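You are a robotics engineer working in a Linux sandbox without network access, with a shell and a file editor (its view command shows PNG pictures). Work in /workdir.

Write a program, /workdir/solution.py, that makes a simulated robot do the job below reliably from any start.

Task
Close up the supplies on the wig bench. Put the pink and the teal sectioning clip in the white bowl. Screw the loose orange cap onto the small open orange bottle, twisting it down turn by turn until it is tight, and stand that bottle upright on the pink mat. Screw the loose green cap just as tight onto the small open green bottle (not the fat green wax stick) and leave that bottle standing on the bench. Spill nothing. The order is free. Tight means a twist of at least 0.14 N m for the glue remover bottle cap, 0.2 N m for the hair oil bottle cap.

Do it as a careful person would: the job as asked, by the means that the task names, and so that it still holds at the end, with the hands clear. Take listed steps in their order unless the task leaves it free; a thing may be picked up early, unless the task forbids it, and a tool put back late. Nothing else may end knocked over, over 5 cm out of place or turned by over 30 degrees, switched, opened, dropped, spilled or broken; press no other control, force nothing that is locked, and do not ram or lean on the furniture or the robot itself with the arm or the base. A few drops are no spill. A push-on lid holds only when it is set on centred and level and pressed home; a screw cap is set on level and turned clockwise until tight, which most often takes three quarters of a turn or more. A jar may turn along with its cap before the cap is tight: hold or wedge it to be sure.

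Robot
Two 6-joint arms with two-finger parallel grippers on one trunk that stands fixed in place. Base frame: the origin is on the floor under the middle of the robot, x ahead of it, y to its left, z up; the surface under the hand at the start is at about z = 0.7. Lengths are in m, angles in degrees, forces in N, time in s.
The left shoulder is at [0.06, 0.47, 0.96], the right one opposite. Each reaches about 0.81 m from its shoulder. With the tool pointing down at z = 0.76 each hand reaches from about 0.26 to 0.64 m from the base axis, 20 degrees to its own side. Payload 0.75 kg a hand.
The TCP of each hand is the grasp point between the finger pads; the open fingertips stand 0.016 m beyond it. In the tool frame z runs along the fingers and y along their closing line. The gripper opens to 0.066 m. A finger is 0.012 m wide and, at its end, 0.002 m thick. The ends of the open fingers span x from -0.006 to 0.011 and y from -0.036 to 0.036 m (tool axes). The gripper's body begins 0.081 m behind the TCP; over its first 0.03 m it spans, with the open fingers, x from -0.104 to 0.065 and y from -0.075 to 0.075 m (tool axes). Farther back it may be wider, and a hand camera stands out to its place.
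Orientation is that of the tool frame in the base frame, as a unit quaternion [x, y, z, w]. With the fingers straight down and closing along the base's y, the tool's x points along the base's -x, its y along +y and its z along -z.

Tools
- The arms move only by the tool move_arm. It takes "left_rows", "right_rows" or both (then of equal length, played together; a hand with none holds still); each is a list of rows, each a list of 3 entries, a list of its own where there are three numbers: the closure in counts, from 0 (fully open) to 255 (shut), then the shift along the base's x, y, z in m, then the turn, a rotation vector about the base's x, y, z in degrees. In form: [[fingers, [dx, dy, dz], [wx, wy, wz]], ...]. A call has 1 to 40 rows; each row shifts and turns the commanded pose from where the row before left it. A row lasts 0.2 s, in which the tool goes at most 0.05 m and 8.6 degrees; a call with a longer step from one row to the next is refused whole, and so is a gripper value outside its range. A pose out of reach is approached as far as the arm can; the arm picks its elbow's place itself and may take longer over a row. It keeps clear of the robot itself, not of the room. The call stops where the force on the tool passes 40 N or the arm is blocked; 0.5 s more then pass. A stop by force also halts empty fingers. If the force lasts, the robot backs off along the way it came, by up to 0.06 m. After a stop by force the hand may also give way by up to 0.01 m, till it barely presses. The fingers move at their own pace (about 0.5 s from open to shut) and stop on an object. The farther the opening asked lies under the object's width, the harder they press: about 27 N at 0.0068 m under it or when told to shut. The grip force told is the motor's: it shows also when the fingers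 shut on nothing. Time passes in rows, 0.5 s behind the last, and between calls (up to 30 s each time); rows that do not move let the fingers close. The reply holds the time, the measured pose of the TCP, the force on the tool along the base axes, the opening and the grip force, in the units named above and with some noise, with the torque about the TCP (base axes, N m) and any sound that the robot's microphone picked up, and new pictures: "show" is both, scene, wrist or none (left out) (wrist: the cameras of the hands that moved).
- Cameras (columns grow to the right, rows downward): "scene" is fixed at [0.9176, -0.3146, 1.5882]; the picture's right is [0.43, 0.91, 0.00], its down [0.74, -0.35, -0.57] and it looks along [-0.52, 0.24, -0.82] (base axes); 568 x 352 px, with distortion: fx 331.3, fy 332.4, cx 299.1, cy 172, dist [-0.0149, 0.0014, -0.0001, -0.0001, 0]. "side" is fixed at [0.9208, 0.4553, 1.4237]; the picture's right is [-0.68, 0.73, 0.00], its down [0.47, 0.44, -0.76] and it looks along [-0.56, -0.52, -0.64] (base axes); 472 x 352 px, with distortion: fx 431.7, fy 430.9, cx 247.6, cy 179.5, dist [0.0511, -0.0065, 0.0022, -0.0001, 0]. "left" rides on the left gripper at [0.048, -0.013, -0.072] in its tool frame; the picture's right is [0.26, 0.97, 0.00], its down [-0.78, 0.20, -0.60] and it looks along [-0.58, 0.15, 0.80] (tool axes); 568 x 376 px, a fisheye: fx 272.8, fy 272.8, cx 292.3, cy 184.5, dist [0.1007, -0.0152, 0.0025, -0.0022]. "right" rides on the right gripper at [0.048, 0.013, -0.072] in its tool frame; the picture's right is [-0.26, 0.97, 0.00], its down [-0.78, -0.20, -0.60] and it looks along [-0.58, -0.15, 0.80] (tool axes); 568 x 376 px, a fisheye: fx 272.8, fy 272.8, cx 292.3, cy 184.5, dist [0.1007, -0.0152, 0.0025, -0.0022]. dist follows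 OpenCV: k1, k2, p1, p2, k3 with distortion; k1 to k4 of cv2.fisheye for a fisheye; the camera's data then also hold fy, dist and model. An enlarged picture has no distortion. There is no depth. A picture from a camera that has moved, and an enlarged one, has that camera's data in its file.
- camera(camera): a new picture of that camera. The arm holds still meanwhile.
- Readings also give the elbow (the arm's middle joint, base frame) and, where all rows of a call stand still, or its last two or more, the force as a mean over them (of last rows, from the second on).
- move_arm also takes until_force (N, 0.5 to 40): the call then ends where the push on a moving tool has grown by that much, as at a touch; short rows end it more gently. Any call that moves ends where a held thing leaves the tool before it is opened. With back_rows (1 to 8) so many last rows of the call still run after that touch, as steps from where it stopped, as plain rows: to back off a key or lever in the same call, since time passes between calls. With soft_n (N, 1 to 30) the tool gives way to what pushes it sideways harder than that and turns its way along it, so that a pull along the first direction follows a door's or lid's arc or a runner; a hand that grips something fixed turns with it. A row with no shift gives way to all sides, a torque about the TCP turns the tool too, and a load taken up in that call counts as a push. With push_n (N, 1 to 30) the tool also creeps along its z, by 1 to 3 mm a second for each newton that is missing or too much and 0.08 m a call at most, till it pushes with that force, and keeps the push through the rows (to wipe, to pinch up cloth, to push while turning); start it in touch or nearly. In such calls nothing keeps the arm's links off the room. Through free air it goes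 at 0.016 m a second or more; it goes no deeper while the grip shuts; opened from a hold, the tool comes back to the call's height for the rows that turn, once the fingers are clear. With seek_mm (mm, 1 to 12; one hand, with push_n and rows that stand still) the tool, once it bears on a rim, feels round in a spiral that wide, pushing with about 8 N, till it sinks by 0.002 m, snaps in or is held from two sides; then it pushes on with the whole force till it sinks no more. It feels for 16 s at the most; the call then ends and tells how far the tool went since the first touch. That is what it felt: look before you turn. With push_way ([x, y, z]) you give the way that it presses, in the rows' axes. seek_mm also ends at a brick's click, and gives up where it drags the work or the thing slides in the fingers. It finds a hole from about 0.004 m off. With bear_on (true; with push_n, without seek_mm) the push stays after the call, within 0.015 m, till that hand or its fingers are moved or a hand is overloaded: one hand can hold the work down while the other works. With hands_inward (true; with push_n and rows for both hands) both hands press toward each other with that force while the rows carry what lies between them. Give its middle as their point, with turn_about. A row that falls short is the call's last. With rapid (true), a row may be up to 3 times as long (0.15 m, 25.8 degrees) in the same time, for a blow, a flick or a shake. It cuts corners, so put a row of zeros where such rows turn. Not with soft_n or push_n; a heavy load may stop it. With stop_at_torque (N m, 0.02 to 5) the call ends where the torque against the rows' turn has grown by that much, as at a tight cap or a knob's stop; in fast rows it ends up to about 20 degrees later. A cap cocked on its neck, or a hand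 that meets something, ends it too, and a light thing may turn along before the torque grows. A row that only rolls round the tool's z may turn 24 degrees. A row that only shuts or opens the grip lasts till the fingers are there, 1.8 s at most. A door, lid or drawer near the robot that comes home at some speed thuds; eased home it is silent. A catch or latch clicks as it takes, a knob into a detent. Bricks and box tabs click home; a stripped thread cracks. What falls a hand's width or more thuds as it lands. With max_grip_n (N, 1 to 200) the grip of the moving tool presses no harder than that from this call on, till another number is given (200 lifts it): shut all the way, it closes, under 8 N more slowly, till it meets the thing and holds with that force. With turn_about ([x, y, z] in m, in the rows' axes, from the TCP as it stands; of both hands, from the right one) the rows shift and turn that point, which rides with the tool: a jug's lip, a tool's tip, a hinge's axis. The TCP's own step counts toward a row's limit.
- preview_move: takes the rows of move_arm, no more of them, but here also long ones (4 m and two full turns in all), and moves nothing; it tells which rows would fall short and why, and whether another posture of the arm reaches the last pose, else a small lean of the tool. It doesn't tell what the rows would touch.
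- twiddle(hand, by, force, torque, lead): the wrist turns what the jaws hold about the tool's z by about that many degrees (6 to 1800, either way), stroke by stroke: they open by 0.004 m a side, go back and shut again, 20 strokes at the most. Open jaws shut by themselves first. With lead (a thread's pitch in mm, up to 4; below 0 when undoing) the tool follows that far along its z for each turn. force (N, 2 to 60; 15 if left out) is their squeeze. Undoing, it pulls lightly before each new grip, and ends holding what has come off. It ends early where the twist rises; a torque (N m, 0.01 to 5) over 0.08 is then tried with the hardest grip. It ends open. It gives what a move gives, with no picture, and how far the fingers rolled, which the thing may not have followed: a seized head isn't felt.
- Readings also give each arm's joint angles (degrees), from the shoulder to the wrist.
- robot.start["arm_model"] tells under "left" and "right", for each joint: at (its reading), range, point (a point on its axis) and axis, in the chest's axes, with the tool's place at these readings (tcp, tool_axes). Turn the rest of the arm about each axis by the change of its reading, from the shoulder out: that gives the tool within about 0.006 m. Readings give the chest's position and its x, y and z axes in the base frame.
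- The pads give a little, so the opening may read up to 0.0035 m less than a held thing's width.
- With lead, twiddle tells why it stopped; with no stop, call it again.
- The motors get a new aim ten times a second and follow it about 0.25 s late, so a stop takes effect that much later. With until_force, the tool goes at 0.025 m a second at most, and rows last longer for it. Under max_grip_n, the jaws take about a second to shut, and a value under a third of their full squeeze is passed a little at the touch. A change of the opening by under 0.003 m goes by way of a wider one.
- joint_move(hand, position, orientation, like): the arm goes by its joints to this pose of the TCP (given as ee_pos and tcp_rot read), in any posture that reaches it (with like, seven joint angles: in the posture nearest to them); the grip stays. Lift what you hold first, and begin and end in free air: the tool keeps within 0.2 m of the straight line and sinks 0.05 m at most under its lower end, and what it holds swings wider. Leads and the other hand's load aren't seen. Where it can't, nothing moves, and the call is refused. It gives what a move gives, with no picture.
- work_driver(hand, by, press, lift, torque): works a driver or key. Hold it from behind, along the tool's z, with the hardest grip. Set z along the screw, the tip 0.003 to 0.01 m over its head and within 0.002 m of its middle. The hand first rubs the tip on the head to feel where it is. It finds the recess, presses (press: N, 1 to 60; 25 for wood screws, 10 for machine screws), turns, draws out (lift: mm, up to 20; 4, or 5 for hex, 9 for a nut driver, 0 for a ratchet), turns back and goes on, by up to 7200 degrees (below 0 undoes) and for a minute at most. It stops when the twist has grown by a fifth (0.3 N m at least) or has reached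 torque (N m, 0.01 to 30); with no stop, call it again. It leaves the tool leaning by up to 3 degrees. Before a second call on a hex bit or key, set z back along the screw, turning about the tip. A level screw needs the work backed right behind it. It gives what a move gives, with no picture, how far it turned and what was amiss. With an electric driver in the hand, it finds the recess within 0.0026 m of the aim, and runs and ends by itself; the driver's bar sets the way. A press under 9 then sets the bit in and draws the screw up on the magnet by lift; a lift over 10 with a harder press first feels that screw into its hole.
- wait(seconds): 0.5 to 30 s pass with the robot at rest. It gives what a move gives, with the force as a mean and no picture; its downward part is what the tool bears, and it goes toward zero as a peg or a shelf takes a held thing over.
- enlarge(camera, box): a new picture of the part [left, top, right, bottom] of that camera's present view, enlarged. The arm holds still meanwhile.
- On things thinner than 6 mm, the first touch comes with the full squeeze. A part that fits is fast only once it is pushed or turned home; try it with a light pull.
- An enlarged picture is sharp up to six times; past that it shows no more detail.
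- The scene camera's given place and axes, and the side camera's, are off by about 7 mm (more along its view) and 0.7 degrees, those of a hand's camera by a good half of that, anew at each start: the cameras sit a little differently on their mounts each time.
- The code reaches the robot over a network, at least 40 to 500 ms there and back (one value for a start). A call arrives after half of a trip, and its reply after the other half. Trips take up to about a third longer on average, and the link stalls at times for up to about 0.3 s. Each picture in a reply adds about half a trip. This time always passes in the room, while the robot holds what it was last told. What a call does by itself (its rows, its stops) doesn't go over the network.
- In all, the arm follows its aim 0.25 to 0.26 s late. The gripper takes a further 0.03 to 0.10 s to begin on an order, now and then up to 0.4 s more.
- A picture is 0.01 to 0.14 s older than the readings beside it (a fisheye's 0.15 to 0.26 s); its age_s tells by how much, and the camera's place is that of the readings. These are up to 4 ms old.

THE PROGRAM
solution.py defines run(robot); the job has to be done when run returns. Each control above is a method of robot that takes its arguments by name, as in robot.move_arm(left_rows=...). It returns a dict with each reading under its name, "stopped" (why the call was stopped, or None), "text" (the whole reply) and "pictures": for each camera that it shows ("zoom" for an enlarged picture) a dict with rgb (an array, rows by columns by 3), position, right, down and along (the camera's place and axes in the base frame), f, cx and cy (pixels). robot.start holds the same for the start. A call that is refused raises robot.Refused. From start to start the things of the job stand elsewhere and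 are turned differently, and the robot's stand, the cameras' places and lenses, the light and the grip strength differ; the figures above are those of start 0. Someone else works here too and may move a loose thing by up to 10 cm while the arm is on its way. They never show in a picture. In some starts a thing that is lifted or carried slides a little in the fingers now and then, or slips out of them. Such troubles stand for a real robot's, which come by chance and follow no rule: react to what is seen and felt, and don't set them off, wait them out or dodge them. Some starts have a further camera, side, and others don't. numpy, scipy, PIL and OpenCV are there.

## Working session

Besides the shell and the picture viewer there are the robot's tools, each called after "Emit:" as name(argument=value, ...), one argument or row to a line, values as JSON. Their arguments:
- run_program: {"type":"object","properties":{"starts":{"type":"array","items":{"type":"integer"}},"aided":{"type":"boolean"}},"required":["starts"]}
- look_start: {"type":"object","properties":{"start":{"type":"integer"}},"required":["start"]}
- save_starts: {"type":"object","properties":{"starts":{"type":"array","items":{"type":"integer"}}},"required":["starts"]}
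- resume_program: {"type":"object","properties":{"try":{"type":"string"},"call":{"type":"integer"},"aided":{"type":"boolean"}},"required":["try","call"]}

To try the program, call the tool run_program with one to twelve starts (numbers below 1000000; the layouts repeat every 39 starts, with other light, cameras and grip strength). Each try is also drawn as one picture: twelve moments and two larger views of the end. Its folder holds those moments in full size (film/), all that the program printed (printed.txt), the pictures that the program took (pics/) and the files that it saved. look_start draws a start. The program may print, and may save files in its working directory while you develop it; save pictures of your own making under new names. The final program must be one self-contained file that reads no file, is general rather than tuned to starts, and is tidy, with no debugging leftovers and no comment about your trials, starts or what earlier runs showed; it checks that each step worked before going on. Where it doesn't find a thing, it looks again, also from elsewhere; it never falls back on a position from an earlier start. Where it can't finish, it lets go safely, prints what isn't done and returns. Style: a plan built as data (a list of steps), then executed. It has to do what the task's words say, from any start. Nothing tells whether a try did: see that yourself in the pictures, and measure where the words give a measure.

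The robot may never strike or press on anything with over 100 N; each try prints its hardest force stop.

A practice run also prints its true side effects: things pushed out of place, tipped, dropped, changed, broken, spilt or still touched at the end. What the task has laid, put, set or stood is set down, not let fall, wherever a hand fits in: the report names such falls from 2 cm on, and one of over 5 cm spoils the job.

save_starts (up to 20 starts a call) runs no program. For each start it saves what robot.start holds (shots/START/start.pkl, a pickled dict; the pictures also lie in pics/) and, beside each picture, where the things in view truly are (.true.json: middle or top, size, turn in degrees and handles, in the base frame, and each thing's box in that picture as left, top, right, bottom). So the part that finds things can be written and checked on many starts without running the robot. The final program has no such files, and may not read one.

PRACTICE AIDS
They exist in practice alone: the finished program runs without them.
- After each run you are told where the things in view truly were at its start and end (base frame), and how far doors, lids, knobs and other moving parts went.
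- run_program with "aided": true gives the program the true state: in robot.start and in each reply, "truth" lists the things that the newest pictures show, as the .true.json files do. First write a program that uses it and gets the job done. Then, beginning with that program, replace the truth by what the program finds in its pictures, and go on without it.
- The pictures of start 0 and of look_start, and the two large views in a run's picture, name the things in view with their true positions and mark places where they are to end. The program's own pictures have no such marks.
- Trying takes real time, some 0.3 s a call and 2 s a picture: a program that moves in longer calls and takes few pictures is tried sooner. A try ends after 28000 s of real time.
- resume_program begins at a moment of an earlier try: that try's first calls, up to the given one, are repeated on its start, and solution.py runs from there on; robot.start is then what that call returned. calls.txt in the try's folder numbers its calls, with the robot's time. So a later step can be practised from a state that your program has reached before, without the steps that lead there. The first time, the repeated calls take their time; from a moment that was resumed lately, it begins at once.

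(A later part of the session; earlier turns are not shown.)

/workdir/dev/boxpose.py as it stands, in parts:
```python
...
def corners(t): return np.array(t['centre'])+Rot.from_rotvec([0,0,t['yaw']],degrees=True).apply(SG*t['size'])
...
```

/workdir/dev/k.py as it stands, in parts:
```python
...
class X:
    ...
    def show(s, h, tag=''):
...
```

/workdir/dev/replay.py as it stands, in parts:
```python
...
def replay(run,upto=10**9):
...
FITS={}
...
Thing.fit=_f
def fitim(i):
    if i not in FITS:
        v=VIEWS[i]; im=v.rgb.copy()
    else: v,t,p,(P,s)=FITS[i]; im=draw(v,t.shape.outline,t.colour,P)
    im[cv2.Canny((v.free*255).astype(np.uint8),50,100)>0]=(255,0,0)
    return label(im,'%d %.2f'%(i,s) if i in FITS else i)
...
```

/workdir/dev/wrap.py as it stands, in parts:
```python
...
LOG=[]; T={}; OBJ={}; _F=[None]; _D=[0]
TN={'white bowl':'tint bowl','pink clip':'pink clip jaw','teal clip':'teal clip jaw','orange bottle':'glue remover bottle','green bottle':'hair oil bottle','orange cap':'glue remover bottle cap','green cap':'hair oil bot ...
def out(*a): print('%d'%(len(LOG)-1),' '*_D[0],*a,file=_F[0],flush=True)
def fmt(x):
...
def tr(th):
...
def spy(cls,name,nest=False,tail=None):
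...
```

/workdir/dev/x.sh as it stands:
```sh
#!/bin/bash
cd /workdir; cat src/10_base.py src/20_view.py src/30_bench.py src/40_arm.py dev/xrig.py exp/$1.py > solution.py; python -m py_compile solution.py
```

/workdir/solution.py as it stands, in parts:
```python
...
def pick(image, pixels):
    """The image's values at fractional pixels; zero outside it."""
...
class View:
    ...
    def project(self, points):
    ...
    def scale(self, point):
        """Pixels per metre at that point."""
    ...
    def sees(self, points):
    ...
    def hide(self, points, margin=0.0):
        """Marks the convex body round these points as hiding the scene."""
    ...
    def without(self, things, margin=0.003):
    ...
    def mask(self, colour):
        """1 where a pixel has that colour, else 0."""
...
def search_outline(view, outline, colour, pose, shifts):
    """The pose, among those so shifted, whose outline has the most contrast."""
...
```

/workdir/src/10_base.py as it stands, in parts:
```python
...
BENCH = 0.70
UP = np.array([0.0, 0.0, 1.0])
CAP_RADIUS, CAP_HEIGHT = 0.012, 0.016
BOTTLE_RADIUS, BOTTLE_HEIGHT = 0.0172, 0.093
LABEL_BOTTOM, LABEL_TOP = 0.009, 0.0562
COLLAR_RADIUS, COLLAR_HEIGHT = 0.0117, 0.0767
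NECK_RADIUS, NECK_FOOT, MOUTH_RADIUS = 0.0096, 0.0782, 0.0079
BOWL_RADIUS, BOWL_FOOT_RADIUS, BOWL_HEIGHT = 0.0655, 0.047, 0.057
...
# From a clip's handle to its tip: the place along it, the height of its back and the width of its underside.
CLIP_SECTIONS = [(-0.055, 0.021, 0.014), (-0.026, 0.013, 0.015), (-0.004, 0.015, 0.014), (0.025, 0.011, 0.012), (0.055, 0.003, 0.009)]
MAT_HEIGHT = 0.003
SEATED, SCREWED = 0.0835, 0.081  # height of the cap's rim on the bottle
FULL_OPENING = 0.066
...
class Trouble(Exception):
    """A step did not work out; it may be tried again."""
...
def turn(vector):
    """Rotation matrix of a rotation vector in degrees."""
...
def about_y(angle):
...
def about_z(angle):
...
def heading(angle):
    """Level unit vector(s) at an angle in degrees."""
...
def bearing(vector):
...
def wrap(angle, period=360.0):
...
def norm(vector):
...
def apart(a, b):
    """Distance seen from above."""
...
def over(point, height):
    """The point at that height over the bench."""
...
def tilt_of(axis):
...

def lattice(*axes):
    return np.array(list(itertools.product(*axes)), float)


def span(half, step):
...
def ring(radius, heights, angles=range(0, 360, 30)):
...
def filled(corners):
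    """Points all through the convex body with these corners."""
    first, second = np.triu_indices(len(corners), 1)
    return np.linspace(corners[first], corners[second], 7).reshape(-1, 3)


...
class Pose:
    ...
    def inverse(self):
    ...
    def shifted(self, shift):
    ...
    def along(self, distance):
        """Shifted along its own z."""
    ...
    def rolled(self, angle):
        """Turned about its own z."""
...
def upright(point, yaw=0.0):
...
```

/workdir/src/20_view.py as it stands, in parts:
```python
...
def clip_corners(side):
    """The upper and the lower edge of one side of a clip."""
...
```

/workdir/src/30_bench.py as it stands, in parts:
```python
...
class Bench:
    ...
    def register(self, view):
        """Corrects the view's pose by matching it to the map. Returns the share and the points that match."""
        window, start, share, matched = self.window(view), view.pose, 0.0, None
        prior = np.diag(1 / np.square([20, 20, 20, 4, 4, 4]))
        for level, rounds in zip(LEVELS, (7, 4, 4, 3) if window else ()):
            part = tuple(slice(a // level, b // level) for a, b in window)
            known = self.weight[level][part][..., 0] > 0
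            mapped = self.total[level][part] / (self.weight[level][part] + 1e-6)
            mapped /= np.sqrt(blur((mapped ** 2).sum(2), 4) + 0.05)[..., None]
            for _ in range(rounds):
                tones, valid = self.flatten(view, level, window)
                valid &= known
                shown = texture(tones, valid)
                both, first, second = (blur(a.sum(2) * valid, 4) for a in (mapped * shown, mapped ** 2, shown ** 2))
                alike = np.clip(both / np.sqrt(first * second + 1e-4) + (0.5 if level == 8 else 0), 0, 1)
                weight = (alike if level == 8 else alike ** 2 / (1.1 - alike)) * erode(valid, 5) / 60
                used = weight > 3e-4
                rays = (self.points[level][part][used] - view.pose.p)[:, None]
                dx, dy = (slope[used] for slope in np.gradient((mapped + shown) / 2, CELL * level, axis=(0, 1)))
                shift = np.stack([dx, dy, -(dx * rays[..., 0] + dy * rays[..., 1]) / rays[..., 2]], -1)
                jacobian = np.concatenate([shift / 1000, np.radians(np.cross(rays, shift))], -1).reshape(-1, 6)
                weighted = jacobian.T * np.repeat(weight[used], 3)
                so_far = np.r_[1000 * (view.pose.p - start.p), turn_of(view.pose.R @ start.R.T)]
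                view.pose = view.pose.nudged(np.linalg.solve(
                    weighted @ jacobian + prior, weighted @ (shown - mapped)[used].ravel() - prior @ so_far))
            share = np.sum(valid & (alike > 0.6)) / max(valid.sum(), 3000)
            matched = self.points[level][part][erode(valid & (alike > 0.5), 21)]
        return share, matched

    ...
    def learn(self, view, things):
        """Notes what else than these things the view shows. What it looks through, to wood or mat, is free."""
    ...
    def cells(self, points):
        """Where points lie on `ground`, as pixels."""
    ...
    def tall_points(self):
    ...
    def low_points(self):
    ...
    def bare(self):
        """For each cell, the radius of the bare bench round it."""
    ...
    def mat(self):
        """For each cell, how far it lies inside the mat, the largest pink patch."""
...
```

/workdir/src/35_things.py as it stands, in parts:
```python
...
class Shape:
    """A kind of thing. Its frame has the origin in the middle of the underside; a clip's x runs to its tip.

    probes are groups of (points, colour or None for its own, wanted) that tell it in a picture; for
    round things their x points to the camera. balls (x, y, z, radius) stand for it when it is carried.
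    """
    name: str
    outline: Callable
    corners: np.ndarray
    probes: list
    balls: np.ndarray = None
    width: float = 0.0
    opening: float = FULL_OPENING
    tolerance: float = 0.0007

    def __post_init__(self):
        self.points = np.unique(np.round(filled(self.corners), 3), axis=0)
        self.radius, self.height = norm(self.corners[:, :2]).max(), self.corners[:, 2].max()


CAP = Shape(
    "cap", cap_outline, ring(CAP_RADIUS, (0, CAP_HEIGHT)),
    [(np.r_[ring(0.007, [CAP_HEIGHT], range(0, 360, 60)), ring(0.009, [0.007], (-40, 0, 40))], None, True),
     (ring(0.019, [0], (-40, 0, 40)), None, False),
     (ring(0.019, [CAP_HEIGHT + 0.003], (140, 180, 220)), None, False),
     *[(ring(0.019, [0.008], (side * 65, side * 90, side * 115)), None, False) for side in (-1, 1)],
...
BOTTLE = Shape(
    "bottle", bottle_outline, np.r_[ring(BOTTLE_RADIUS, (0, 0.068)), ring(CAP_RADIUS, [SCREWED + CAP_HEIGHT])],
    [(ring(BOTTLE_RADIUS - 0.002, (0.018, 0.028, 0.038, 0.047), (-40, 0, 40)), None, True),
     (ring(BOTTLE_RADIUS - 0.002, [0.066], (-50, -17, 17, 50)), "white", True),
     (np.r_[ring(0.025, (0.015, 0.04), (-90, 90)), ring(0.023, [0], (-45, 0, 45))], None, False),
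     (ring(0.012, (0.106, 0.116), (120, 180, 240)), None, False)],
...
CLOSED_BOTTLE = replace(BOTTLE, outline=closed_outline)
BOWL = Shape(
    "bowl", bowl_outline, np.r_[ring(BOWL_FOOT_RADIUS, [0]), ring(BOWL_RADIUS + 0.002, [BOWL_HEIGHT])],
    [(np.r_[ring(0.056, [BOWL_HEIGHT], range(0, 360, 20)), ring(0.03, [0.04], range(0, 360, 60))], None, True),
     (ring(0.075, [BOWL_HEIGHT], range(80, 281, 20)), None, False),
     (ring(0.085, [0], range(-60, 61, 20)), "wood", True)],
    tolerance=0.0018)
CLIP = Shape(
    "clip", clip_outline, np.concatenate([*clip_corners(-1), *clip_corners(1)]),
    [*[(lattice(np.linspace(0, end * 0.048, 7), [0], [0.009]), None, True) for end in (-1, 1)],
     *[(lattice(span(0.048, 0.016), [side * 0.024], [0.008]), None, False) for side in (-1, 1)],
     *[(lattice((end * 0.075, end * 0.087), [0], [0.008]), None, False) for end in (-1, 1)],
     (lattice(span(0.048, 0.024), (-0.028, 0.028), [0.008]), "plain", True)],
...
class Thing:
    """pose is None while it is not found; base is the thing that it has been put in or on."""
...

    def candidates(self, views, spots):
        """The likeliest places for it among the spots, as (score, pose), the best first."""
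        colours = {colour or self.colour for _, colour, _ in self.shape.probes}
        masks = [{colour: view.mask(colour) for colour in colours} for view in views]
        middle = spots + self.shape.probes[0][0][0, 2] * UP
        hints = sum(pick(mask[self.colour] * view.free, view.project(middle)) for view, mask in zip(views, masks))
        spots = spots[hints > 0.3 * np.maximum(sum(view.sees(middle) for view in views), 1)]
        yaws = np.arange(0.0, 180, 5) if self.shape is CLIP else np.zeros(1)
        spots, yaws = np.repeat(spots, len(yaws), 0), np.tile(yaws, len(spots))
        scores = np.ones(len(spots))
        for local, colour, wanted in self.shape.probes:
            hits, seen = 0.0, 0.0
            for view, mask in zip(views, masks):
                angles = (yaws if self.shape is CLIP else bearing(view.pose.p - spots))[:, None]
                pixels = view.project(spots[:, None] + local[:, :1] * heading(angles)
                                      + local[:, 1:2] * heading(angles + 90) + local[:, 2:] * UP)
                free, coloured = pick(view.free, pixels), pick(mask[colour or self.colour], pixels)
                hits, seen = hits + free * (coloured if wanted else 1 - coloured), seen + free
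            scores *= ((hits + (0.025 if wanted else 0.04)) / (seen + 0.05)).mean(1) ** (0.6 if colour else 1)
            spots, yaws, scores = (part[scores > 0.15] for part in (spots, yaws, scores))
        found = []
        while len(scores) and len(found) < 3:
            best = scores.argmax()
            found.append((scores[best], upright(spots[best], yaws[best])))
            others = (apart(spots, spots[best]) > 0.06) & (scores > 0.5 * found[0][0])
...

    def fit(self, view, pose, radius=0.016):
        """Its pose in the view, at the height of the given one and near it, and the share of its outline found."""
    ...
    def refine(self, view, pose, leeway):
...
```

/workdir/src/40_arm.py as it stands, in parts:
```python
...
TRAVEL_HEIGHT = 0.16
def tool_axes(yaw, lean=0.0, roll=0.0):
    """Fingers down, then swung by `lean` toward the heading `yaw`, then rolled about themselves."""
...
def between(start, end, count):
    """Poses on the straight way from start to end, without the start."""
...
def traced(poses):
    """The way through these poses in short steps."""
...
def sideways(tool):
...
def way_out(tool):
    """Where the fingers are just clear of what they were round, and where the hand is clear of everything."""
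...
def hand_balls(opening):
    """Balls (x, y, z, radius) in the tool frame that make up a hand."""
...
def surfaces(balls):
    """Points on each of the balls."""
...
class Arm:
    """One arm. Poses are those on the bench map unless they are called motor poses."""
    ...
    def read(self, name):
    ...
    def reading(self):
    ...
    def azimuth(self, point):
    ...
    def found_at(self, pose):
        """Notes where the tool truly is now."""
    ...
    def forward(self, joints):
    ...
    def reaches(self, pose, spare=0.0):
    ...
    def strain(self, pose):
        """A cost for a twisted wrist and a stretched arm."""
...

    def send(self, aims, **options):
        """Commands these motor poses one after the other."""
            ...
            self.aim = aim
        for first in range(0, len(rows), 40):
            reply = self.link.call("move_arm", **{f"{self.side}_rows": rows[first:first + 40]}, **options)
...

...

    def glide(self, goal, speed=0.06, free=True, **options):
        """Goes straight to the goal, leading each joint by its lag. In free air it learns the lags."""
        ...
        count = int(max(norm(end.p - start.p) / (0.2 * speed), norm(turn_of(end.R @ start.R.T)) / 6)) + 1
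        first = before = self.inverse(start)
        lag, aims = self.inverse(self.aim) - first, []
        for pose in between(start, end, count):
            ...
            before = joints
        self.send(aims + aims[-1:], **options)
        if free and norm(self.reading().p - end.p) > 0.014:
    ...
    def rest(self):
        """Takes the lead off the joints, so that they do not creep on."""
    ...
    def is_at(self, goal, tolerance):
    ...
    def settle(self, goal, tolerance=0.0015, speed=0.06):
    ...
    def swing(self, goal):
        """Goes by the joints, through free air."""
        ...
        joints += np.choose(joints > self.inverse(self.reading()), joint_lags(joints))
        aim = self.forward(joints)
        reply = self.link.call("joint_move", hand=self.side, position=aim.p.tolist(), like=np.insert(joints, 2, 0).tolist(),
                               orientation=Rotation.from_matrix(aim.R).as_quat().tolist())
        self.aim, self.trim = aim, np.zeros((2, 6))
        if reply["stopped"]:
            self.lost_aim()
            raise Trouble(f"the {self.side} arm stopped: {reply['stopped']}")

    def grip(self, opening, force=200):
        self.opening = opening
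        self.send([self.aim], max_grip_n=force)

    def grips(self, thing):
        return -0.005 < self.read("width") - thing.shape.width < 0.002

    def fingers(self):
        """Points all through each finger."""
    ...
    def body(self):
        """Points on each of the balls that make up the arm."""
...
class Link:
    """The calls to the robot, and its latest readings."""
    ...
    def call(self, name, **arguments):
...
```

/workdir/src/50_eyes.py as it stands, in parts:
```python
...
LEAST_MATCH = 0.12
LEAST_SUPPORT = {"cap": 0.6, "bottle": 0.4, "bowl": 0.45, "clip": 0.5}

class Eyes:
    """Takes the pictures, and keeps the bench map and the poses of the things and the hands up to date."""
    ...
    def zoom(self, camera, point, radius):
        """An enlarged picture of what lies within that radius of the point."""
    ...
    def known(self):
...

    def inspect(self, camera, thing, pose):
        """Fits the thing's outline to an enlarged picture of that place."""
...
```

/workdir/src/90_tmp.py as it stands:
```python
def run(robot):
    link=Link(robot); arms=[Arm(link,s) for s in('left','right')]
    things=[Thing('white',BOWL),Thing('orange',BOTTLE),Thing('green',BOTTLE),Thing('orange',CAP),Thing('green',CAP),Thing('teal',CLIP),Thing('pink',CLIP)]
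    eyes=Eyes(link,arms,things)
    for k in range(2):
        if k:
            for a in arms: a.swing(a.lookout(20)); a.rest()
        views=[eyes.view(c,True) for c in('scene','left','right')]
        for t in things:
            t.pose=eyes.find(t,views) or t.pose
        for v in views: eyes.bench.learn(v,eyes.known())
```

```bash
cd /workdir && rm src/90_tmp.py && python - <<'EOF'
s=open('src/10_base.py').read()
old=s[s.index("CLIP_SECTIONS ="):s.index("MAT_HEIGHT")]
s=s.replace(old,'''CLIP_SECTIONS = [(-0.055, 0.0216, 0.014), (-0.026, 0.013, 0.0146), (-0.008, 0.013, 0.015), (0.0246, 0.0092, 0.011),
                 (0.0553, 0.0034, 0.0082)]
''')
open('src/10_base.py','w').write(s)
s=open('src/35_things.py').read()
s=s.replace("    corners: np.ndarray\n","    points: np.ndarray\n")
s=s.replace('''        self.points = np.unique(np.round(filled(self.corners), 3), axis=0)
        self.radius, self.height = norm(self.corners[:, :2]).max(), self.corners[:, 2].max()''','''        self.radius, self.height = norm(self.points[:, :2]).max(), self.points[:, 2].max()''')
s=s.replace("ring(CAP_RADIUS, (0, CAP_HEIGHT)),\n","ring(CAP_RADIUS, (0, CAP_HEIGHT / 2, CAP_HEIGHT)),\n")
s=s.replace('''bottle_outline, np.r_[ring(BOTTLE_RADIUS, (0, 0.068)), ring(CAP_RADIUS, [SCREWED + CAP_HEIGHT])],''','''bottle_outline, np.r_[ring(BOTTLE_RADIUS, np.linspace(0, 0.068, 6)), CAP.points + SCREWED * UP],''')
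s=s.replace('''bowl_outline, np.r_[ring(BOWL_FOOT_RADIUS, [0]), ring(BOWL_RADIUS + 0.002, [BOWL_HEIGHT])],''','''bowl_outline,
    np.concatenate([ring(radius, [height], range(0, 360, 10))
                    for radius, height in np.linspace((BOWL_FOOT_RADIUS, 0), (BOWL_RADIUS, BOWL_HEIGHT), 5)]),''')
s=s.replace("np.concatenate([*clip_corners(-1), *clip_corners(1)]),","filled(np.concatenate([*clip_corners(-1), *clip_corners(1)])),")
open('src/35_things.py','w').write(s)
s=open('src/50_eyes.py').read()
s=s[:s.index("    def inspect(self")].replace('"clip": 0.5}','"clip": 0.65}')+'''    def close_look(self, camera, thing, pose):
        shape = thing.shape
        view = self.zoom(camera, pose.along(shape.height / 2).p, max(shape.radius, shape.height / 2) + 0.02)
        return view.without([arm.held for arm in self.arms.values() if arm.side == camera and arm.held not in (None, thing)])

    def inspect(self, camera, thing, pose):
        """Fits the thing's outline to an enlarged picture of that place."""
        return thing.fit(self.close_look(camera, thing, pose), pose)

    def confirm(self, thing, views, candidates):
        """The best of the candidates whose outline shows in a close look, or None."""
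        best, found = 0.0, None
        for score, pose in candidates:
            showing = [view for view in views if score > best and view.sees(pose(thing.shape.points)).mean() > 0.8]
            for view in sorted(showing, key=lambda view: -view.scale(pose.p))[:2]:
                fitted, support = self.inspect(view.camera, thing, pose)
                if support > LEAST_SUPPORT[thing.shape.name]:
                    best, found = max((best, found), (score * support, fitted), key=first)
                    break
        return found

    def find(self, thing, views):
        """Looks for the thing where it was, and then wherever the views show something like it."""
        if thing.base:
            return thing.shape is CAP or any(self.shows_inside(view, thing) for view in views)
        others = [other for other in self.known() if other is not thing and other.shape is not BOWL and not other.base]
        views = [view.without(others) for view in views]
        spots, found = lattice(np.arange(0.15, 0.82, 0.003), np.arange(-0.75, 0.6, 0.003), [BENCH]), None
        if thing.pose:
            spots, found = spots[apart(spots, thing.pose.p) < 0.35], self.confirm(thing, views, [(1, thing.pose)])
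        found = found or self.confirm(thing, views, thing.candidates(views, spots))
        if found:
            self.note(thing, found)
        return bool(found)

    def note(self, thing, pose):
        for other in self.known():
            if other.base is thing:
                other.pose = other.pose.shifted(pose.p - thing.pose.p)
        thing.pose = pose

    def survey(self, things):
        """Looks for the things with every camera. Returns those that did not show."""
        views = [self.view(camera, mapping=True) for camera in self.latest]
        missing = [thing for thing in things if not self.find(thing, views)]
        for view in views:
            self.bench.learn(view, self.known())
        return missing

    def shows_inside(self, view, clip):
        """Whether the view shows the clip's colour inside its bowl."""
        disc = lattice(span(0.045, 0.003), span(0.045, 0.003), [0.04])
        pixels = view.project(clip.base.pose(disc[norm(disc[:, :2]) < 0.045]))
        return pick(view.mask(clip.colour) * view.free, pixels).mean() > 0.06

    def measure(self, arm, thing):
        """Measures with the hand's camera where the thing stands."""
        if sideways(arm.pose()):
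            return self.sight(arm, thing)
        view = self.view(arm.side)
        pose, support = self.inspect(arm.side, thing, thing.pose)
        if support < LEAST_SUPPORT[thing.shape.name]:
            raise Trouble(f"{thing} does not show where it was")
        self.note(thing, pose)
        self.bench.learn(view, self.known())

    def locate(self, view, thing, pose, radius, leeway):
        """The thing's pose in a view from close by, where its size tells its distance; or None."""
        steps = span(radius, 0.002)
        pose = search_outline(view, thing.shape.outline, thing.colour, pose, lattice(steps, steps, steps))
        for _ in range(2):
            pose, support = thing.refine(view, pose, np.array(leeway))
        return pose if support > LEAST_SUPPORT[thing.shape.name] else None

    def sight(self, arm, bottle):
        """A hand that comes from the side sees no bench; the bottle tells where that hand is."""
        view = self.close_look(arm.side, bottle, bottle.pose)
        seen = self.locate(view, bottle, bottle.pose, 0.014, (8, 8, 8, 5, 5, 0))
        if not seen:
            raise Trouble(f"{bottle} does not show where it was")
        arm.found_at(bottle.pose @ seen.inverse() @ arm.pose())

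    def measure_load(self, arm):
        """Measures how the carried thing sits in the fingers."""
        thing = arm.held
        seen = self.locate(self.close_look(arm.side, thing, thing.pose), thing, thing.pose, 0.012, (3, 3, 3, 4, 4, 0))
        if seen:
            thing.pose, arm.load = seen, arm.pose().inverse() @ seen

    def cap_over(self, holder, cap):
        """The cap's pose in the frame of the bottle that this hand steadies, as that hand's camera shows them."""
        bottle = holder.held
        view = self.zoom(holder.side, bottle.pose.along(0.085).p, 0.04)
        below = self.locate(view, bottle, bottle.pose, 0.002, (2, 2, 2, 1, 1, 0)) or bottle.pose
        view.hide(below(np.r_[ring(BOTTLE_RADIUS, [LABEL_TOP]), ring(COLLAR_RADIUS, [NECK_FOOT])]))
        seen = self.locate(view, cap, cap.pose, 0.01, (4, 4, 4, 2, 2, 0))
        if not seen:
            raise Trouble(f"{cap} does not show over its bottle")
        return below.inverse() @ seen


'''
open('src/50_eyes.py','w').write(s)
s=open('src/10_base.py').read()
s=s.replace('''def lattice(*axes):''','''def first(entry):
    return entry[0]


def lattice(*axes):''').replace('''    first, second = np.triu_indices(len(corners), 1)
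    return np.linspace(corners[first], corners[second], 7)''','''    starts, ends = np.triu_indices(len(corners), 1)
    return np.linspace(corners[starts], corners[ends], 7)''')
open('src/10_base.py','w').write(s)
s=open('src/30_bench.py').read()
s=s.replace("both, first, second = (","both, old, new = (").replace("np.sqrt(first * second + 1e-4)","np.sqrt(old * new + 1e-4)")
open('src/30_bench.py','w').write(s)
s=open('src/40_arm.py').read()
old=s[s.index("        for first in range(0, len(rows), 40):"):s.index("    def glide(self")]
s=s.replace(old,'''        for index in range(0, len(rows), 40):
            self.move("move_arm", **{f"{self.side}_rows": rows[index:index + 40]}, **options)

    def move(self, name, **arguments):
        reply = self.link.call(name, **arguments)
        if self.held:
            self.held.pose = self.pose() @ self.load
        if reply["stopped"] or "out of reach" in reply["text"]:
            self.aim = self.reading()
            raise Trouble(f"the {self.side} arm stopped: {reply['stopped'] or 'out of reach'}")

''')
s=s.replace('''        first = before = self.inverse(start)
        lag, aims = self.inverse(self.aim) - first, []''','''        before = self.inverse(start)
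        lag, aims = self.inverse(self.aim) - before, []''')
old=s[s.index("        aim = self.forward(joints)\n        reply"):s.index("    def grips(self")]
s=s.replace(old,'''        aim = self.forward(joints)
        self.move("joint_move", hand=self.side, position=aim.p.tolist(), like=np.insert(joints, 2, 0).tolist(),
                  orientation=Rotation.from_matrix(aim.R).as_quat().tolist())
        self.aim, self.trim = aim, np.zeros((2, 6))

    def twist(self, angle):
        """Rolls the hand clockwise and returns the torque that is read against it."""
        self.send([self.aim.rolled(angle)])
        return -self.read("moment") @ self.reading().R[:, 2]

    def grip(self, opening):
        if opening != self.opening:
            self.opening = opening
            self.send([self.aim])

''')
s=s.replace("    def send(self, aims, **options):","    def send(self, aims):").replace("rows[index:index + 40]}, **options)","rows[index:index + 40]})").replace("free=True, **options):","free=True):").replace("self.send(aims + aims[-1:], **options)","self.send(aims + aims[-1:])")
open('src/40_arm.py','w').write(s)
EOF
cat > src/60_planner.py <<'EOF'
# ---------------------------------------------------------------- choosing holds, places and ways

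def hold(contact, pad, lean, yaw=0.0, cant=0.0):
    """The tool pose, in a thing's frame, that puts this point of the pads on that point of the thing."""
    axes = about_z(yaw) @ turn([cant, 0, 0]) @ tool_axes(0, lean)
    return Pose(contact - axes @ pad, axes)


PAD_END, PAD_MIDDLE = np.array([0.003, 0, 0.01]), np.array([0.003, 0, 0.004])
HOLDS = {
    "bottle": [(abs(lean - 15) / 100, hold(0.048 * UP, PAD_MIDDLE, lean)) for lean in (0, 15, 30, 45)],
    "cap": [(lean / 150, hold(0.009 * UP, PAD_END, lean)) for lean in (0, 12, 24, 35, 45)],
    "clip": [(10 * abs(place + 0.012) + abs(lean) / 100 + abs(cant) / 15, hold([place, 0, 0.008], PAD_END, lean, yaw, cant))
             for place, lean, yaw, cant in lattice((-0.028, -0.012, 0.004), span(30, 15), (0, 180), span(20, 20))]}
SIDE_HOLD = hold(0.058 * UP, [0, 0, 0.008], 80)
TWIST_HOLD = hold(0.009 * UP, [0.001, 0, 0.009], 0)
HALF_STROKE = 48


class Room:
    """What a hand must keep clear of, and what lies low enough that it merely should."""

    def __init__(self, bench, bodies):
        self.tall = cKDTree(np.concatenate([bench.tall_points(), *(body.reshape(-1, 3) for body in bodies)]))
        self.low = cKDTree(bench.low_points())

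    def crowding(self, balls, poses, least=0.002):
        """A cost for how close the balls come to anything in these poses."""
        centres = np.array([pose(balls[:, :3]) for pose in poses])
        tall, low = ((tree.query(centres, distance_upper_bound=0.1)[0] - balls[:, 3]).min(0) for tree in (self.tall, self.low))
        if tall.min() < least:
            return np.inf
        return 2 * np.sum(np.maximum(1 - tall / 0.025, 0) ** 2) + 0.5 * np.sum(np.clip(1 - low / 0.008, 0, 2))


@dataclass
class Station:
    """Where a bottle stands while one hand steadies it, along the pose's x, and the other turns its cap."""
    cost: float
    pose: Pose = None
    holder: Arm = None
    twister: Arm = None

    def points(self):
        tool = self.pose @ SIDE_HOLD
        return np.array([pose(surfaces(hand_balls(BOTTLE.opening))) for pose in (tool, way_out(tool)[0])])


class Planner:
    """Goals for a thing are lists of (cost, its pose); a round thing may be turned in any of them."""

    def __init__(self, arms, eyes):
        self.arms, self.eyes, self.bench = arms, eyes, eyes.bench

    def room(self, *ignored, station=None):
        bodies = [thing.points() for thing in self.eyes.known() if thing not in ignored]
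        bodies += [arm.body() for arm in self.arms if arm.held and arm not in ignored]
        return Room(self.bench, bodies + ([station.points()] if station else []))

    def effort(self, arm, tool, opening, room, spare=0.006):
        """The cost of bringing the open hand to this pose and away again."""
        near, high = way_out(tool)
        if not (arm.reaches(tool, spare) and arm.reaches(high, spare) and arm.reaches(near)):
            return np.inf
        return arm.strain(tool) + room.crowding(hand_balls(opening), [tool, tool.along(-0.018), near, *between(near, high, 4)])

    def easiest(self, arm, thing, grasp, goals, room):
        """The goal that is easiest for this arm with this hold: (cost, pose)."""
        best = np.inf, None
        for cost, goal in sorted(goals, key=first):
            if cost < best[0] and apart(goal.p, arm.shoulder) < 0.75:
                yaws = arm.azimuth(goal.p) + span(90, 15)
                for pose in [goal] if thing.shape is CLIP else [upright(goal.p, yaw) for yaw in yaws]:
                    best = min(best, (cost + self.effort(arm, pose @ grasp, thing.shape.opening, room), pose), key=first)
        return best

    def takings(self, arm, thing, room):
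        """The ways for the arm to take the thing, as (cost, its pose, hold), the easiest first."""
        ways = [(*self.easiest(arm, thing, grasp, [(cost, thing.pose)], room), grasp) for cost, grasp in HOLDS[thing.shape.name]]
        return sorted(ways, key=first)

    def transfer(self, thing, goals, arms, ignored=(), station=None):
        """The best (arm, pose of the thing, hold) to take it with and put it at a goal, or None."""
        least, best = np.inf, None
        for arm in arms:
            there = self.room(thing, *ignored, station=station)
            for cost, pose, grasp in self.takings(arm, thing, self.room(thing, station=station)):
                if cost < least:
                    cost += self.easiest(arm, thing, grasp, goals, there)[0]
                    least, best = min((least, best), (cost, (arm, pose, grasp)), key=first)
        return best

    def route(self, arm, end):
        """Poses for the hand to pass on its way to that one; it keeps low if it can."""
        start, balls = arm.pose(), hand_balls(arm.read("width"))
        if arm.held:
            load = arm.held.shape.balls
            balls = np.r_[balls, np.c_[arm.load(load[:, :3]), load[:, 3]]]
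        ends = [Pose(pose.p, about_z(-arm.azimuth(pose.p)) @ pose.R) for pose in (start, end)]
        bends = [(0.0, between(*ends, 2)[0])] + list(itertools.product((-0.14, -0.09, -0.05, 0.05, 0.09, 0.14), between(*ends, 4)[:3]))
        room, least, best = self.room(arm, arm.held), np.inf, None
        for rise, (aside, bend) in itertools.product((0.015, 0.03, 0.06, 0.09, 0.125), bends):
            cost = 25 * rise + 4 * abs(aside)
            if cost < least:
                point = bend.p + aside * heading(bearing(end.p - start.p) + 90)
                poses = [start, Pose(point, about_z(arm.azimuth(point)) @ bend.R), end]
                level = min(start.p[2] + rise, max(end.p[2] + rise - 0.015, BENCH + 0.2))
                poses = [pose.shifted(max(level - pose.p[2], 0) * UP) for pose in poses] + [end]
                way = traced([start, *poses])[1:]
                cost += room.crowding(balls, way[1:], least=-0.005)
                if cost < least and all(arm.reaches(pose) for pose in way):
                    least, best = cost, poses
        if not best:
            raise Trouble(f"the {arm.side} hand finds no free way")
        return best

    def spots(self, thing, clearance, station=None):
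        """Goals on the bare bench with that much room round the thing, cheaper the nearer they are."""
        points = self.bench.ground[::3, ::3][self.bench.bare()[::3, ::3] > thing.shape.radius + 0.012]
        gaps = self.room(thing, *self.arms, station=station).tall.query(points + 0.02 * UP)[0]
        yaws = bearing(thing.pose.R[:, 0]) + (span(135, 45) if thing.shape is CLIP else np.zeros(1))
        return [(8 * apart(point, thing.pose.p), upright(point, yaw))
                for point in points[gaps > thing.shape.radius + clearance] for yaw in yaws]

    def mat_spots(self, thing):
        depth = self.bench.mat()[::2, ::2]
        room = self.room(thing)
        goals = [upright(point + MAT_HEIGHT * UP) for point in self.bench.ground[::2, ::2][depth > 0.03]]
        return [(30 * (depth.max() - inside) + room.crowding(thing.shape.balls + [0, 0, 0.02, 0.01], [goal]), goal)
                for inside, goal in zip(depth[depth > 0.03], goals)]

    def bowl_spots(self, bowl):
        """A clip is too long to lie flat in the bowl: its tip goes on the floor and its handle on the rim."""
        leaning = [Pose(np.array([-0.015, side * 0.011, 0.036]), about_y(29)) for side in (-1, 1)]
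        goals = [upright(bowl.pose.p, yaw) @ pose for yaw in range(0, 360, 20) for pose in leaning]
        for other in self.eyes.known():
            if other.base is bowl:
                goals = [goal for goal in goals if np.abs(other.pose.inverse()(goal(CLIP.balls[:, :3]))[:, 1]).min() > 0.018]
        return [(0.0, goal) for goal in goals]

    def station(self, bottle, cap, *ignored):
        """The best station for the bottle, were the ignored things gone."""
        room, best = self.room(bottle, *ignored, *([cap] if cap.base else [])), Station(np.inf)
        points = self.bench.ground[::2, ::2][self.bench.bare()[::2, ::2] > BOTTLE_RADIUS + 0.008]
        spots = sorted([(0.0, bottle.pose.p)] + [(1 + 2 * apart(point, bottle.pose.p), point) for point in points], key=first)
        for holder, twister in itertools.permutations(self.arms):
            fetching = 0.0 if cap.base else min(self.takings(twister, cap, room)[0][0], 3)
            for cost, point in spots:
                cost += fetching + (0.0 if cap.base else 40 * max(0.12 - apart(point, cap.pose.p), 0))
                if cost < best.cost and apart(point, twister.shoulder) < 0.6 and apart(point, holder.shoulder) < 0.73:
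                    cost += room.crowding(BOTTLE.balls[1:], [upright(point)])
                    for pose in [upright(point, holder.azimuth(point) + yaw) for yaw in span(50, 10)]:
                        total = cost + self.effort(holder, pose @ SIDE_HOLD, BOTTLE.opening, room)
                        if total < best.cost:
                            total += self.effort(twister, pose.along(SEATED) @ TWIST_HOLD, CAP.opening, room)
                        if total < best.cost:
                            best = Station(total, pose, holder, twister)
        return best


EOF
cat > src/70_worker.py <<'EOF'
# ---------------------------------------------------------------- handling

# Where the hands look from, one after the other: the angle toward the other arm, the distance and the lean.
LOOKOUTS = [(20, 0.33, -10), (50, 0.36, -10), (35, 0.48, 0), (55, 0.3, -25), (0, 0.42, 0)]
TWIST_STEP, TWIST_MARGIN = 6, 0.06


class Worker:
    """What the robot can do with the things. Each skill checks its result and raises Trouble if it failed."""

    def __init__(self, robot, things):
        link = Link(robot)
        self.arms, self.things = [Arm(link, "left"), Arm(link, "right")], things
        self.eyes = Eyes(link, self.arms, things)
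        self.planner = Planner(self.arms, self.eyes)
        self.twists = {}
        self.unseen = self.eyes.survey(things)

    def look_round(self):
        """Clears the hands away and finds every thing anew, from as many lookouts as that takes."""
        self.unseen = self.things
        for lookout in LOOKOUTS:
            for arm in sorted(self.arms, key=lambda arm: -arm.mirror * arm.azimuth(arm.pose().p))[::-1]:
                arm.grip(FULL_OPENING)
                arm.swing(arm.lookout(*lookout))
                arm.rest()
            self.unseen = self.eyes.survey(self.unseen)
            if not self.unseen:
                break

    def travel(self, arm, goal):
        """Takes the empty hand to a pose high over the bench, with the other hand out of its way."""
        other, = (other for other in self.arms if other is not arm)
        if other.held:
            self.follow(arm, goal, 0.15)
        else:
            if not other.is_at(other.lookout(*LOOKOUTS[0]), 0.03):
                other.swing(other.lookout(*LOOKOUTS[0]))
            arm.swing(goal)
        arm.rest()

    def follow(self, arm, goal, speed):
        for pose in self.planner.route(arm, goal):
            if not arm.is_at(pose, 0.004):
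                arm.glide(pose, speed)
            if arm.held and not arm.grips(arm.held):
                raise Trouble(f"{arm.held} has left the fingers")

    def reach(self, arm, thing, grasp):
        """Puts the open fingers round the thing, measuring where it stands at each stage."""
        arm.grip(FULL_OPENING)
        self.travel(arm, way_out(thing.pose @ grasp)[1])
        if sideways(grasp):
            arm.settle(way_out(thing.pose @ grasp)[0].shifted(0.035 * UP), 0.004)
        self.eyes.measure(arm, thing)
        arm.grip(thing.shape.opening)
        arm.settle(way_out(thing.pose @ grasp)[0], 0.003)
        self.eyes.measure(arm, thing)
        self.centre(arm, thing, grasp)

    def centre(self, arm, thing, grasp):
        for _ in range(3):
            arm.settle(thing.pose @ grasp, speed=0.04)
            self.eyes.measure(arm, thing)
            if arm.is_at(thing.pose @ grasp, 0.0025):
                break

    def clasp(self, arm, thing):
        arm.grip(0.0)
        if not arm.grips(thing):
            raise Trouble(f"the fingers did not close on {thing}")

    def take(self, arm, thing, grasp):
        self.reach(arm, thing, grasp)
        load = arm.pose().inverse() @ thing.pose
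        self.clasp(arm, thing)
        arm.held, arm.load = thing, load.shifted([0, -load(grasp.along(0.008).p)[1], 0])

    def carry(self, arm, goals, height, ignored=()):
        """Carries the held thing to that height over the easiest goal, and returns the goal."""
        room = self.planner.room(arm, arm.held, *ignored)
        _, goal = self.planner.easiest(arm, arm.held, arm.load.inverse(), goals, room)
        if not goal:
            raise Trouble(f"there is no room to put {arm.held} down")
        self.follow(arm, goal.shifted(height * UP) @ arm.load.inverse(), 0.07)
        arm.rest()
        if arm.held.shape is not CLIP:
            self.eyes.measure_load(arm)
        return goal

    def lower(self, arm, goal, height=0.008, tolerance=0.002):
        """Lowers the held thing from that height till it bears on what is under the goal."""
        tool = goal @ arm.load.inverse()
        arm.settle(tool.shifted(height * UP), tolerance, 0.04)
        for _ in range(2):
            arm.glide(tool.shifted(-0.003 * UP), 0.02, free=False)

    def release(self, arm, opening):
        arm.rest()
        arm.held = None
        arm.grip(opening)

    def withdraw(self, arm):
        if arm.pose().p[2] < BENCH + TRAVEL_HEIGHT - 0.02:
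            for pose, speed in zip(way_out(arm.pose()), (0.05, 0.12)):
                arm.glide(pose, speed)
            arm.rest()

    def put(self, arm, goals, bowl=None):
        """Sets the held thing down at one of the goals, which may lie in a bowl, and draws the hand back."""
        thing = arm.held
        goal = self.carry(arm, goals, 0.07 if bowl else 0.015, self.contents(bowl))
        if bowl:
            before = bowl.pose.p
            self.eyes.measure(arm, bowl)
            goal = goal.shifted(bowl.pose.p - before)
        else:
            self.eyes.view(arm.side)
        self.lower(arm, goal)
        self.release(arm, thing.shape.opening)
        thing.pose, thing.base = goal, bowl
        self.withdraw(arm)

    def contents(self, bowl):
        return [thing for thing in self.things if bowl and thing.base is bowl]

    def bring(self, thing, goals, bowl=None):
        """Takes the thing to one of the goals; by way of a spot between the arms if neither can do it alone."""
        choice = self.planner.transfer(thing, goals, self.arms, self.contents(bowl))
        if not choice:
            middle = [(cost, pose) for cost, pose in self.planner.spots(thing, 0.04)
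                      if all(apart(pose.p, arm.shoulder) < (0.57 if thing.shape is CLIP else 0.64) for arm in self.arms)]
            self.convey(thing, self.planner.transfer(thing, middle, self.arms), middle)
            choice = self.planner.transfer(thing, goals, self.arms, self.contents(bowl))
        self.convey(thing, choice, goals, bowl)

    def convey(self, thing, choice, goals, bowl=None):
        if not choice:
            raise Trouble(f"neither hand can take {thing} to its place")
        arm, thing.pose, grasp = choice
        self.take(arm, thing, grasp)
        self.put(arm, goals, bowl)
        arm.grip(FULL_OPENING)
        if not bowl:
            self.eyes.measure(arm, thing)
        elif not self.eyes.shows_inside(self.eyes.view(arm.side), thing):
            thing.drop()
            raise Trouble(f"{thing} does not show in {bowl}")

    def put_in(self, clip, bowl):
        self.bring(clip, self.planner.bowl_spots(bowl), bowl)

    def is_in(self, clip, bowl):
        return clip.base is bowl

    def stand_on_mat(self, bottle):
        self.bring(bottle, self.planner.mat_spots(bottle))

    def is_on_mat(self, bottle):
        bench = self.eyes.bench
        return pick(bench.mat(), bench.cells(bottle.pose.p)) > 0

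    def screw_on(self, cap, bottle, torque):
        station = self.prepare(cap, bottle)
        holder, twister = station.holder, station.twister
        standing = bottle.pose = Pose(bottle.pose.p, station.pose.R)
        self.take(holder, bottle, SIDE_HOLD)
        if not cap.base:
            self.seat(twister, holder, cap)
        self.tighten(twister, holder, cap, torque)
        twister.swing(twister.lookout(*LOOKOUTS[0]))
        self.let_stand(holder, standing)

    def is_tight(self, cap, bottle, torque):
        return cap.base is bottle and self.twists.get(cap, 0) >= torque

    def prepare(self, cap, bottle):
        """Stands the bottle where both hands can work on it, with room for them and its cap in reach."""
        station = self.planner.station(bottle, cap)
        for other in self.eyes.known():
            if other.shape.name == "bottle" and other is not bottle and not self.is_on_mat(other):
                roomier = self.planner.station(bottle, cap, other)
                if roomier.cost + 1.5 < station.cost:
                    station = roomier
                    self.bring(other, self.planner.spots(other, 0.07, station))
        if not station.pose:
            raise Trouble(f"there is no place where both hands reach {bottle}")
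        if apart(station.pose.p, bottle.pose.p) > 0.002:
            self.bring(bottle, [(0.0, station.pose)])
        if not cap.base and self.planner.takings(station.twister, cap, self.planner.room(cap, station=station))[0][0] > 4:
            spots = self.planner.spots(cap, 0.07, station)
            self.bring(cap, [(cost, pose) for cost, pose in spots if apart(pose.p, station.twister.shoulder) < 0.62])
        return station

    def seat(self, twister, holder, cap):
        """Sets the cap level on the neck of the steadied bottle."""
        bottle = holder.held
        neck = [(0.0, bottle.pose.along(BOTTLE_HEIGHT))]
        choice = self.planner.transfer(cap, neck, [twister], [bottle])
        if not choice:
            raise Trouble(f"the {twister.side} hand cannot bring {cap} to its bottle")
        _, cap.pose, grasp = choice
        self.take(twister, cap, grasp)
        goal = self.carry(twister, neck, 0.022, [bottle])
        self.eyes.view(twister.side)
        for _ in range(4):
            for _ in range(2):
                twister.settle(goal.along(0.018) @ twister.load.inverse())
                seen = bottle.pose @ self.eyes.cap_over(holder, cap)
                twister.found_at(twister.pose().shifted(seen.p - cap.pose.p))
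            self.lower(twister, goal.along(SEATED - BOTTLE_HEIGHT), BOTTLE_HEIGHT - SEATED + 0.005, 0.001)
            if (holder.pose() @ holder.load).inverse()(cap.pose.p)[2] < SEATED + 0.004 and twister.grips(cap):
                self.release(twister, CAP.opening)
                cap.base, bottle.shape = bottle, CLOSED_BOTTLE
                return self.withdraw(twister)
        raise Trouble(f"{cap} does not sink onto the neck")

    def tighten(self, twister, holder, cap, torque):
        """Turns the cap clockwise, stroke by stroke, till the twist is well over that torque."""
        cap.pose = upright(holder.held.pose.along(SEATED).p, bearing(holder.pose().R[:, 2]))
        rolls = [roll for roll in span(HALF_STROKE, TWIST_STEP) if twister.reaches(cap.pose @ TWIST_HOLD.rolled(1.1 * roll))]
        if len(rolls) < 6:
            raise Trouble(f"the {twister.side} hand cannot turn {cap} there")
        grasp = TWIST_HOLD.rolled(rolls[0])
        self.reach(twister, cap, grasp)
        friction, twist = np.mean([twister.twist(3) for _ in range(9)][1:]), 0.0
        for _ in range(int(720 / (rolls[-1] - rolls[0]))):
            self.centre(twister, cap, grasp)
            self.clasp(twister, cap)
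            twister.send([twister.aim.shifted(-0.012 * UP)])
            readings = []
            while len(readings) < len(rolls) - 1 and twist < torque + TWIST_MARGIN:
                readings.append(twister.twist(TWIST_STEP) - friction)
                twist = max(twist, np.sum(readings[-3:]) / 3)
            self.release(twister, CAP.opening)
            if twist >= torque + TWIST_MARGIN or np.mean(readings) >= torque:
                break
        self.withdraw(twister)
        seen = self.eyes.cap_over(holder, cap)
        if twist < torque or seen.p[2] > SEATED or tilt_of(seen.R[:, 2]) > 6:
            raise Trouble(f"{cap} is not down tight (twist {twist:.2f} N m, rim {1000 * seen.p[2]:.0f} mm high)")
        self.twists[cap] = twist

    def let_stand(self, holder, standing):
        """The hand that steadies a bottle makes sure that it stands on the bench, and leaves it."""
        bottle = holder.held
        standing = Pose(over(bottle.pose.p, standing.p[2] - BENCH), standing.R)
        holder.glide(standing.shifted(-0.002 * UP) @ holder.load.inverse(), 0.02, free=False)
        holder.held, bottle.pose = None, standing
        holder.grip(FULL_OPENING)
        self.withdraw(holder)

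    def let_go(self, arm):
        """Sets down whatever the hand still holds, and draws it back."""
        thing = arm.held
        if thing and not arm.grips(thing):
            arm.held = None
            thing.drop()
        elif thing and sideways(arm.pose()):
            self.let_stand(arm, upright(over(thing.pose.p, 0), bearing(thing.pose.R[:, 0])))
        elif thing:
            self.put(arm, self.planner.spots(thing, 0.02))
        arm.grip(max(arm.opening, min(arm.read("width") + 0.02, FULL_OPENING)))
        self.withdraw(arm)

    def start_over(self):
        """Lets go with both hands, the steadying one last, and looks at everything again."""
        for _ in range(3):
            try:
                for arm in sorted(self.arms, key=lambda arm: sideways(arm.pose())):
                    self.let_go(arm)
                return self.look_round()
            except Trouble as trouble:
                print(f"While letting go: {trouble}.")


EOF
cat > src/80_plan.py <<'EOF'
# ---------------------------------------------------------------- the plan

@dataclass
class Step:
    text: str
    action: Callable
    check: Callable
    arguments: tuple
    tries: int = 6

    def unseen(self, worker):
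        return [thing for thing in worker.unseen if thing in self.arguments]

    def is_done(self, worker):
        return not self.unseen(worker) and self.check(worker, *self.arguments)

    def attempt(self, worker):
        self.tries -= 1
        if self.unseen(worker):
            self.tries -= 2
            raise Trouble(f"{self.unseen(worker)[0]} is not to be seen")
        self.action(worker, *self.arguments)


def make_plan():
    """The things of the job, in the order in which they are looked for, and its steps."""
    bowl, teal, pink = Thing("white", BOWL), Thing("teal", CLIP), Thing("pink", CLIP)
    orange, green = Thing("orange", BOTTLE), Thing("green", BOTTLE)
    orange_cap, green_cap = Thing("orange", CAP), Thing("green", CAP)
    return [bowl, orange, green, orange_cap, green_cap, teal, pink], [
        Step("put the pink clip in the bowl", Worker.put_in, Worker.is_in, (pink, bowl)),
        Step("put the teal clip in the bowl", Worker.put_in, Worker.is_in, (teal, bowl)),
        Step("screw the orange cap tight", Worker.screw_on, Worker.is_tight, (orange_cap, orange, 0.14)),
        Step("stand the orange bottle on the mat", Worker.stand_on_mat, Worker.is_on_mat, (orange,)),
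        Step("screw the green cap tight", Worker.screw_on, Worker.is_tight, (green_cap, green, 0.2)),
    ]


def run(robot):
    things, plan = make_plan()
    worker = Worker(robot, things)

    def pending():
        return [step for step in plan if step.tries > 0 and not step.is_done(worker)]

    worker.start_over()
    while pending():
        try:
            while pending():
                step = pending()[0]
                step.attempt(worker)
        except Trouble as trouble:
            print(f"Trying to {step.text}: {trouble}.")
        worker.start_over()
    for step in plan:
        print(f"{'Done' if step.is_done(worker) else 'NOT DONE'}: {step.text}.")
    for cap, twist in worker.twists.items():
        print(f"Twist measured on {cap}: {twist:.2f} N m.")
EOF
python - <<'EOF'
s=open('/workdir/src/35_things.py').read()
s=s.replace('''    def candidates(self''','''    def drop(self):
        """Notes that it is to be looked for on the bench under its last place."""
        self.pose, self.base = upright(over(self.pose.p, 0), bearing(self.pose.R[:, 0])), None

    def candidates(self''')
open('/workdir/src/35_things.py','w').write(s)
EOF
cat > dev/spies.py <<'EOF'
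for n in 'look_round take put bring screw_on seat tighten let_stand start_over carry'.split(): spy(Worker,n,True)
spy(Planner,'transfer'); spy(Planner,'route',tail=lambda *a:'')
_st=Planner.station
def _s(s,*a):
    t0=_time.process_time(); r=_st(s,*a); out('station',*map(fmt,a),'%.2f'%r.cost,fmt(r.pose),'holder',fmt(r.holder),'%.0fs'%(_time.process_time()-t0)); return r
Planner.station=_s
_rf=Thing.refine
def _r(s,*a): r=_rf(s,*a); OBJ['sup']=r[1]; OBJ['lastfit']=(a[0],copy.copy(s),a[1],r); return r
Thing.refine=_r
spy(Eyes,'locate',tail=lambda s,v,t,*a:'%.2f '%OBJ['sup']+tr(t)); spy(Eyes,'cap_over',tail=lambda s,h,c:tr(h.held)); spy(Eyes,'shows_inside',tail=lambda s,v,t:tr(t))
spy(Worker,'lower',tail=lambda s,a,g,*k:'at '+fmt(a.held.pose)+' F%s '%a.read('ft_force')+tr(a.held))
_tw=Arm.twist; TW=[]
def _t(s,a): r=_tw(s,a); TW.append(r); return r
Arm.twist=_t
_rl=Worker.release
def _re(s,a,o):
    if TW: out('twists',(np.array(TW)*100).round().astype(int).tolist(),'w',a.read('width'),[(T[n]['yaw'],T[n]['tilt']) for n in TN.values() if 'bottle' in n and n in T]); TW.clear()
    _rl(s,a,o)
Worker.release=_re
EOF
python - <<'EOF'
s=open('/workdir/dev/replay.py').read()
s=s.replace("def fitim(i):","_lo=Eyes.locate\ndef _l(s,*a): r=_lo(s,*a); FITS[len(LOG)-1]=OBJ['lastfit']; return r\nEyes.locate=_l\ndef fitim(i):")
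open('/workdir/dev/replay.py','w').write(s)
EOF
dev/b.sh; python dev/replay.py 016_start1 20; tail -5 /tmp/trace.txt
```

```text
diverged at 14 enlarge enlarge
11  view left -> _ 0.62 [-4.  14.5  7.5] [-1.2 -0.4  1.7] 
12  view right -> _ 0.60 [7.6 2.9 8. ] [ 4.2 -0.3 -3.8] 
12  candidates [_ _ _] <100800> -> [[0.935 (0.2640 -0.0750 0.7000 y0 t0)]]  
13  inspect right white bowl (0.2640 -0.0750 0.7000 y0 t0) -> [(0.2616 -0.0799 0.7000 y-0 t0) 1] true [0.256, -0.091, 0.729] y-90.0 t0 
13  candidates [_ _ _] <100800> -> [[0.964 (0.4950 0.2340 0.7000 y0 t0)]]  Traceback (most recent call last):
  File "/workdir/dev/replay.py", line 59, in <module>
    sheet([fitim(i) if i>0 else mapim(O['Eyes']) for i in I],3,size=460)
           ~~~~~^^^
  File "/workdir/dev/replay.py", line 53, in fitim
    v=VIEWS[i]; im=v.rgb.copy()
      ~~~~~^^^
KeyError: 20
```

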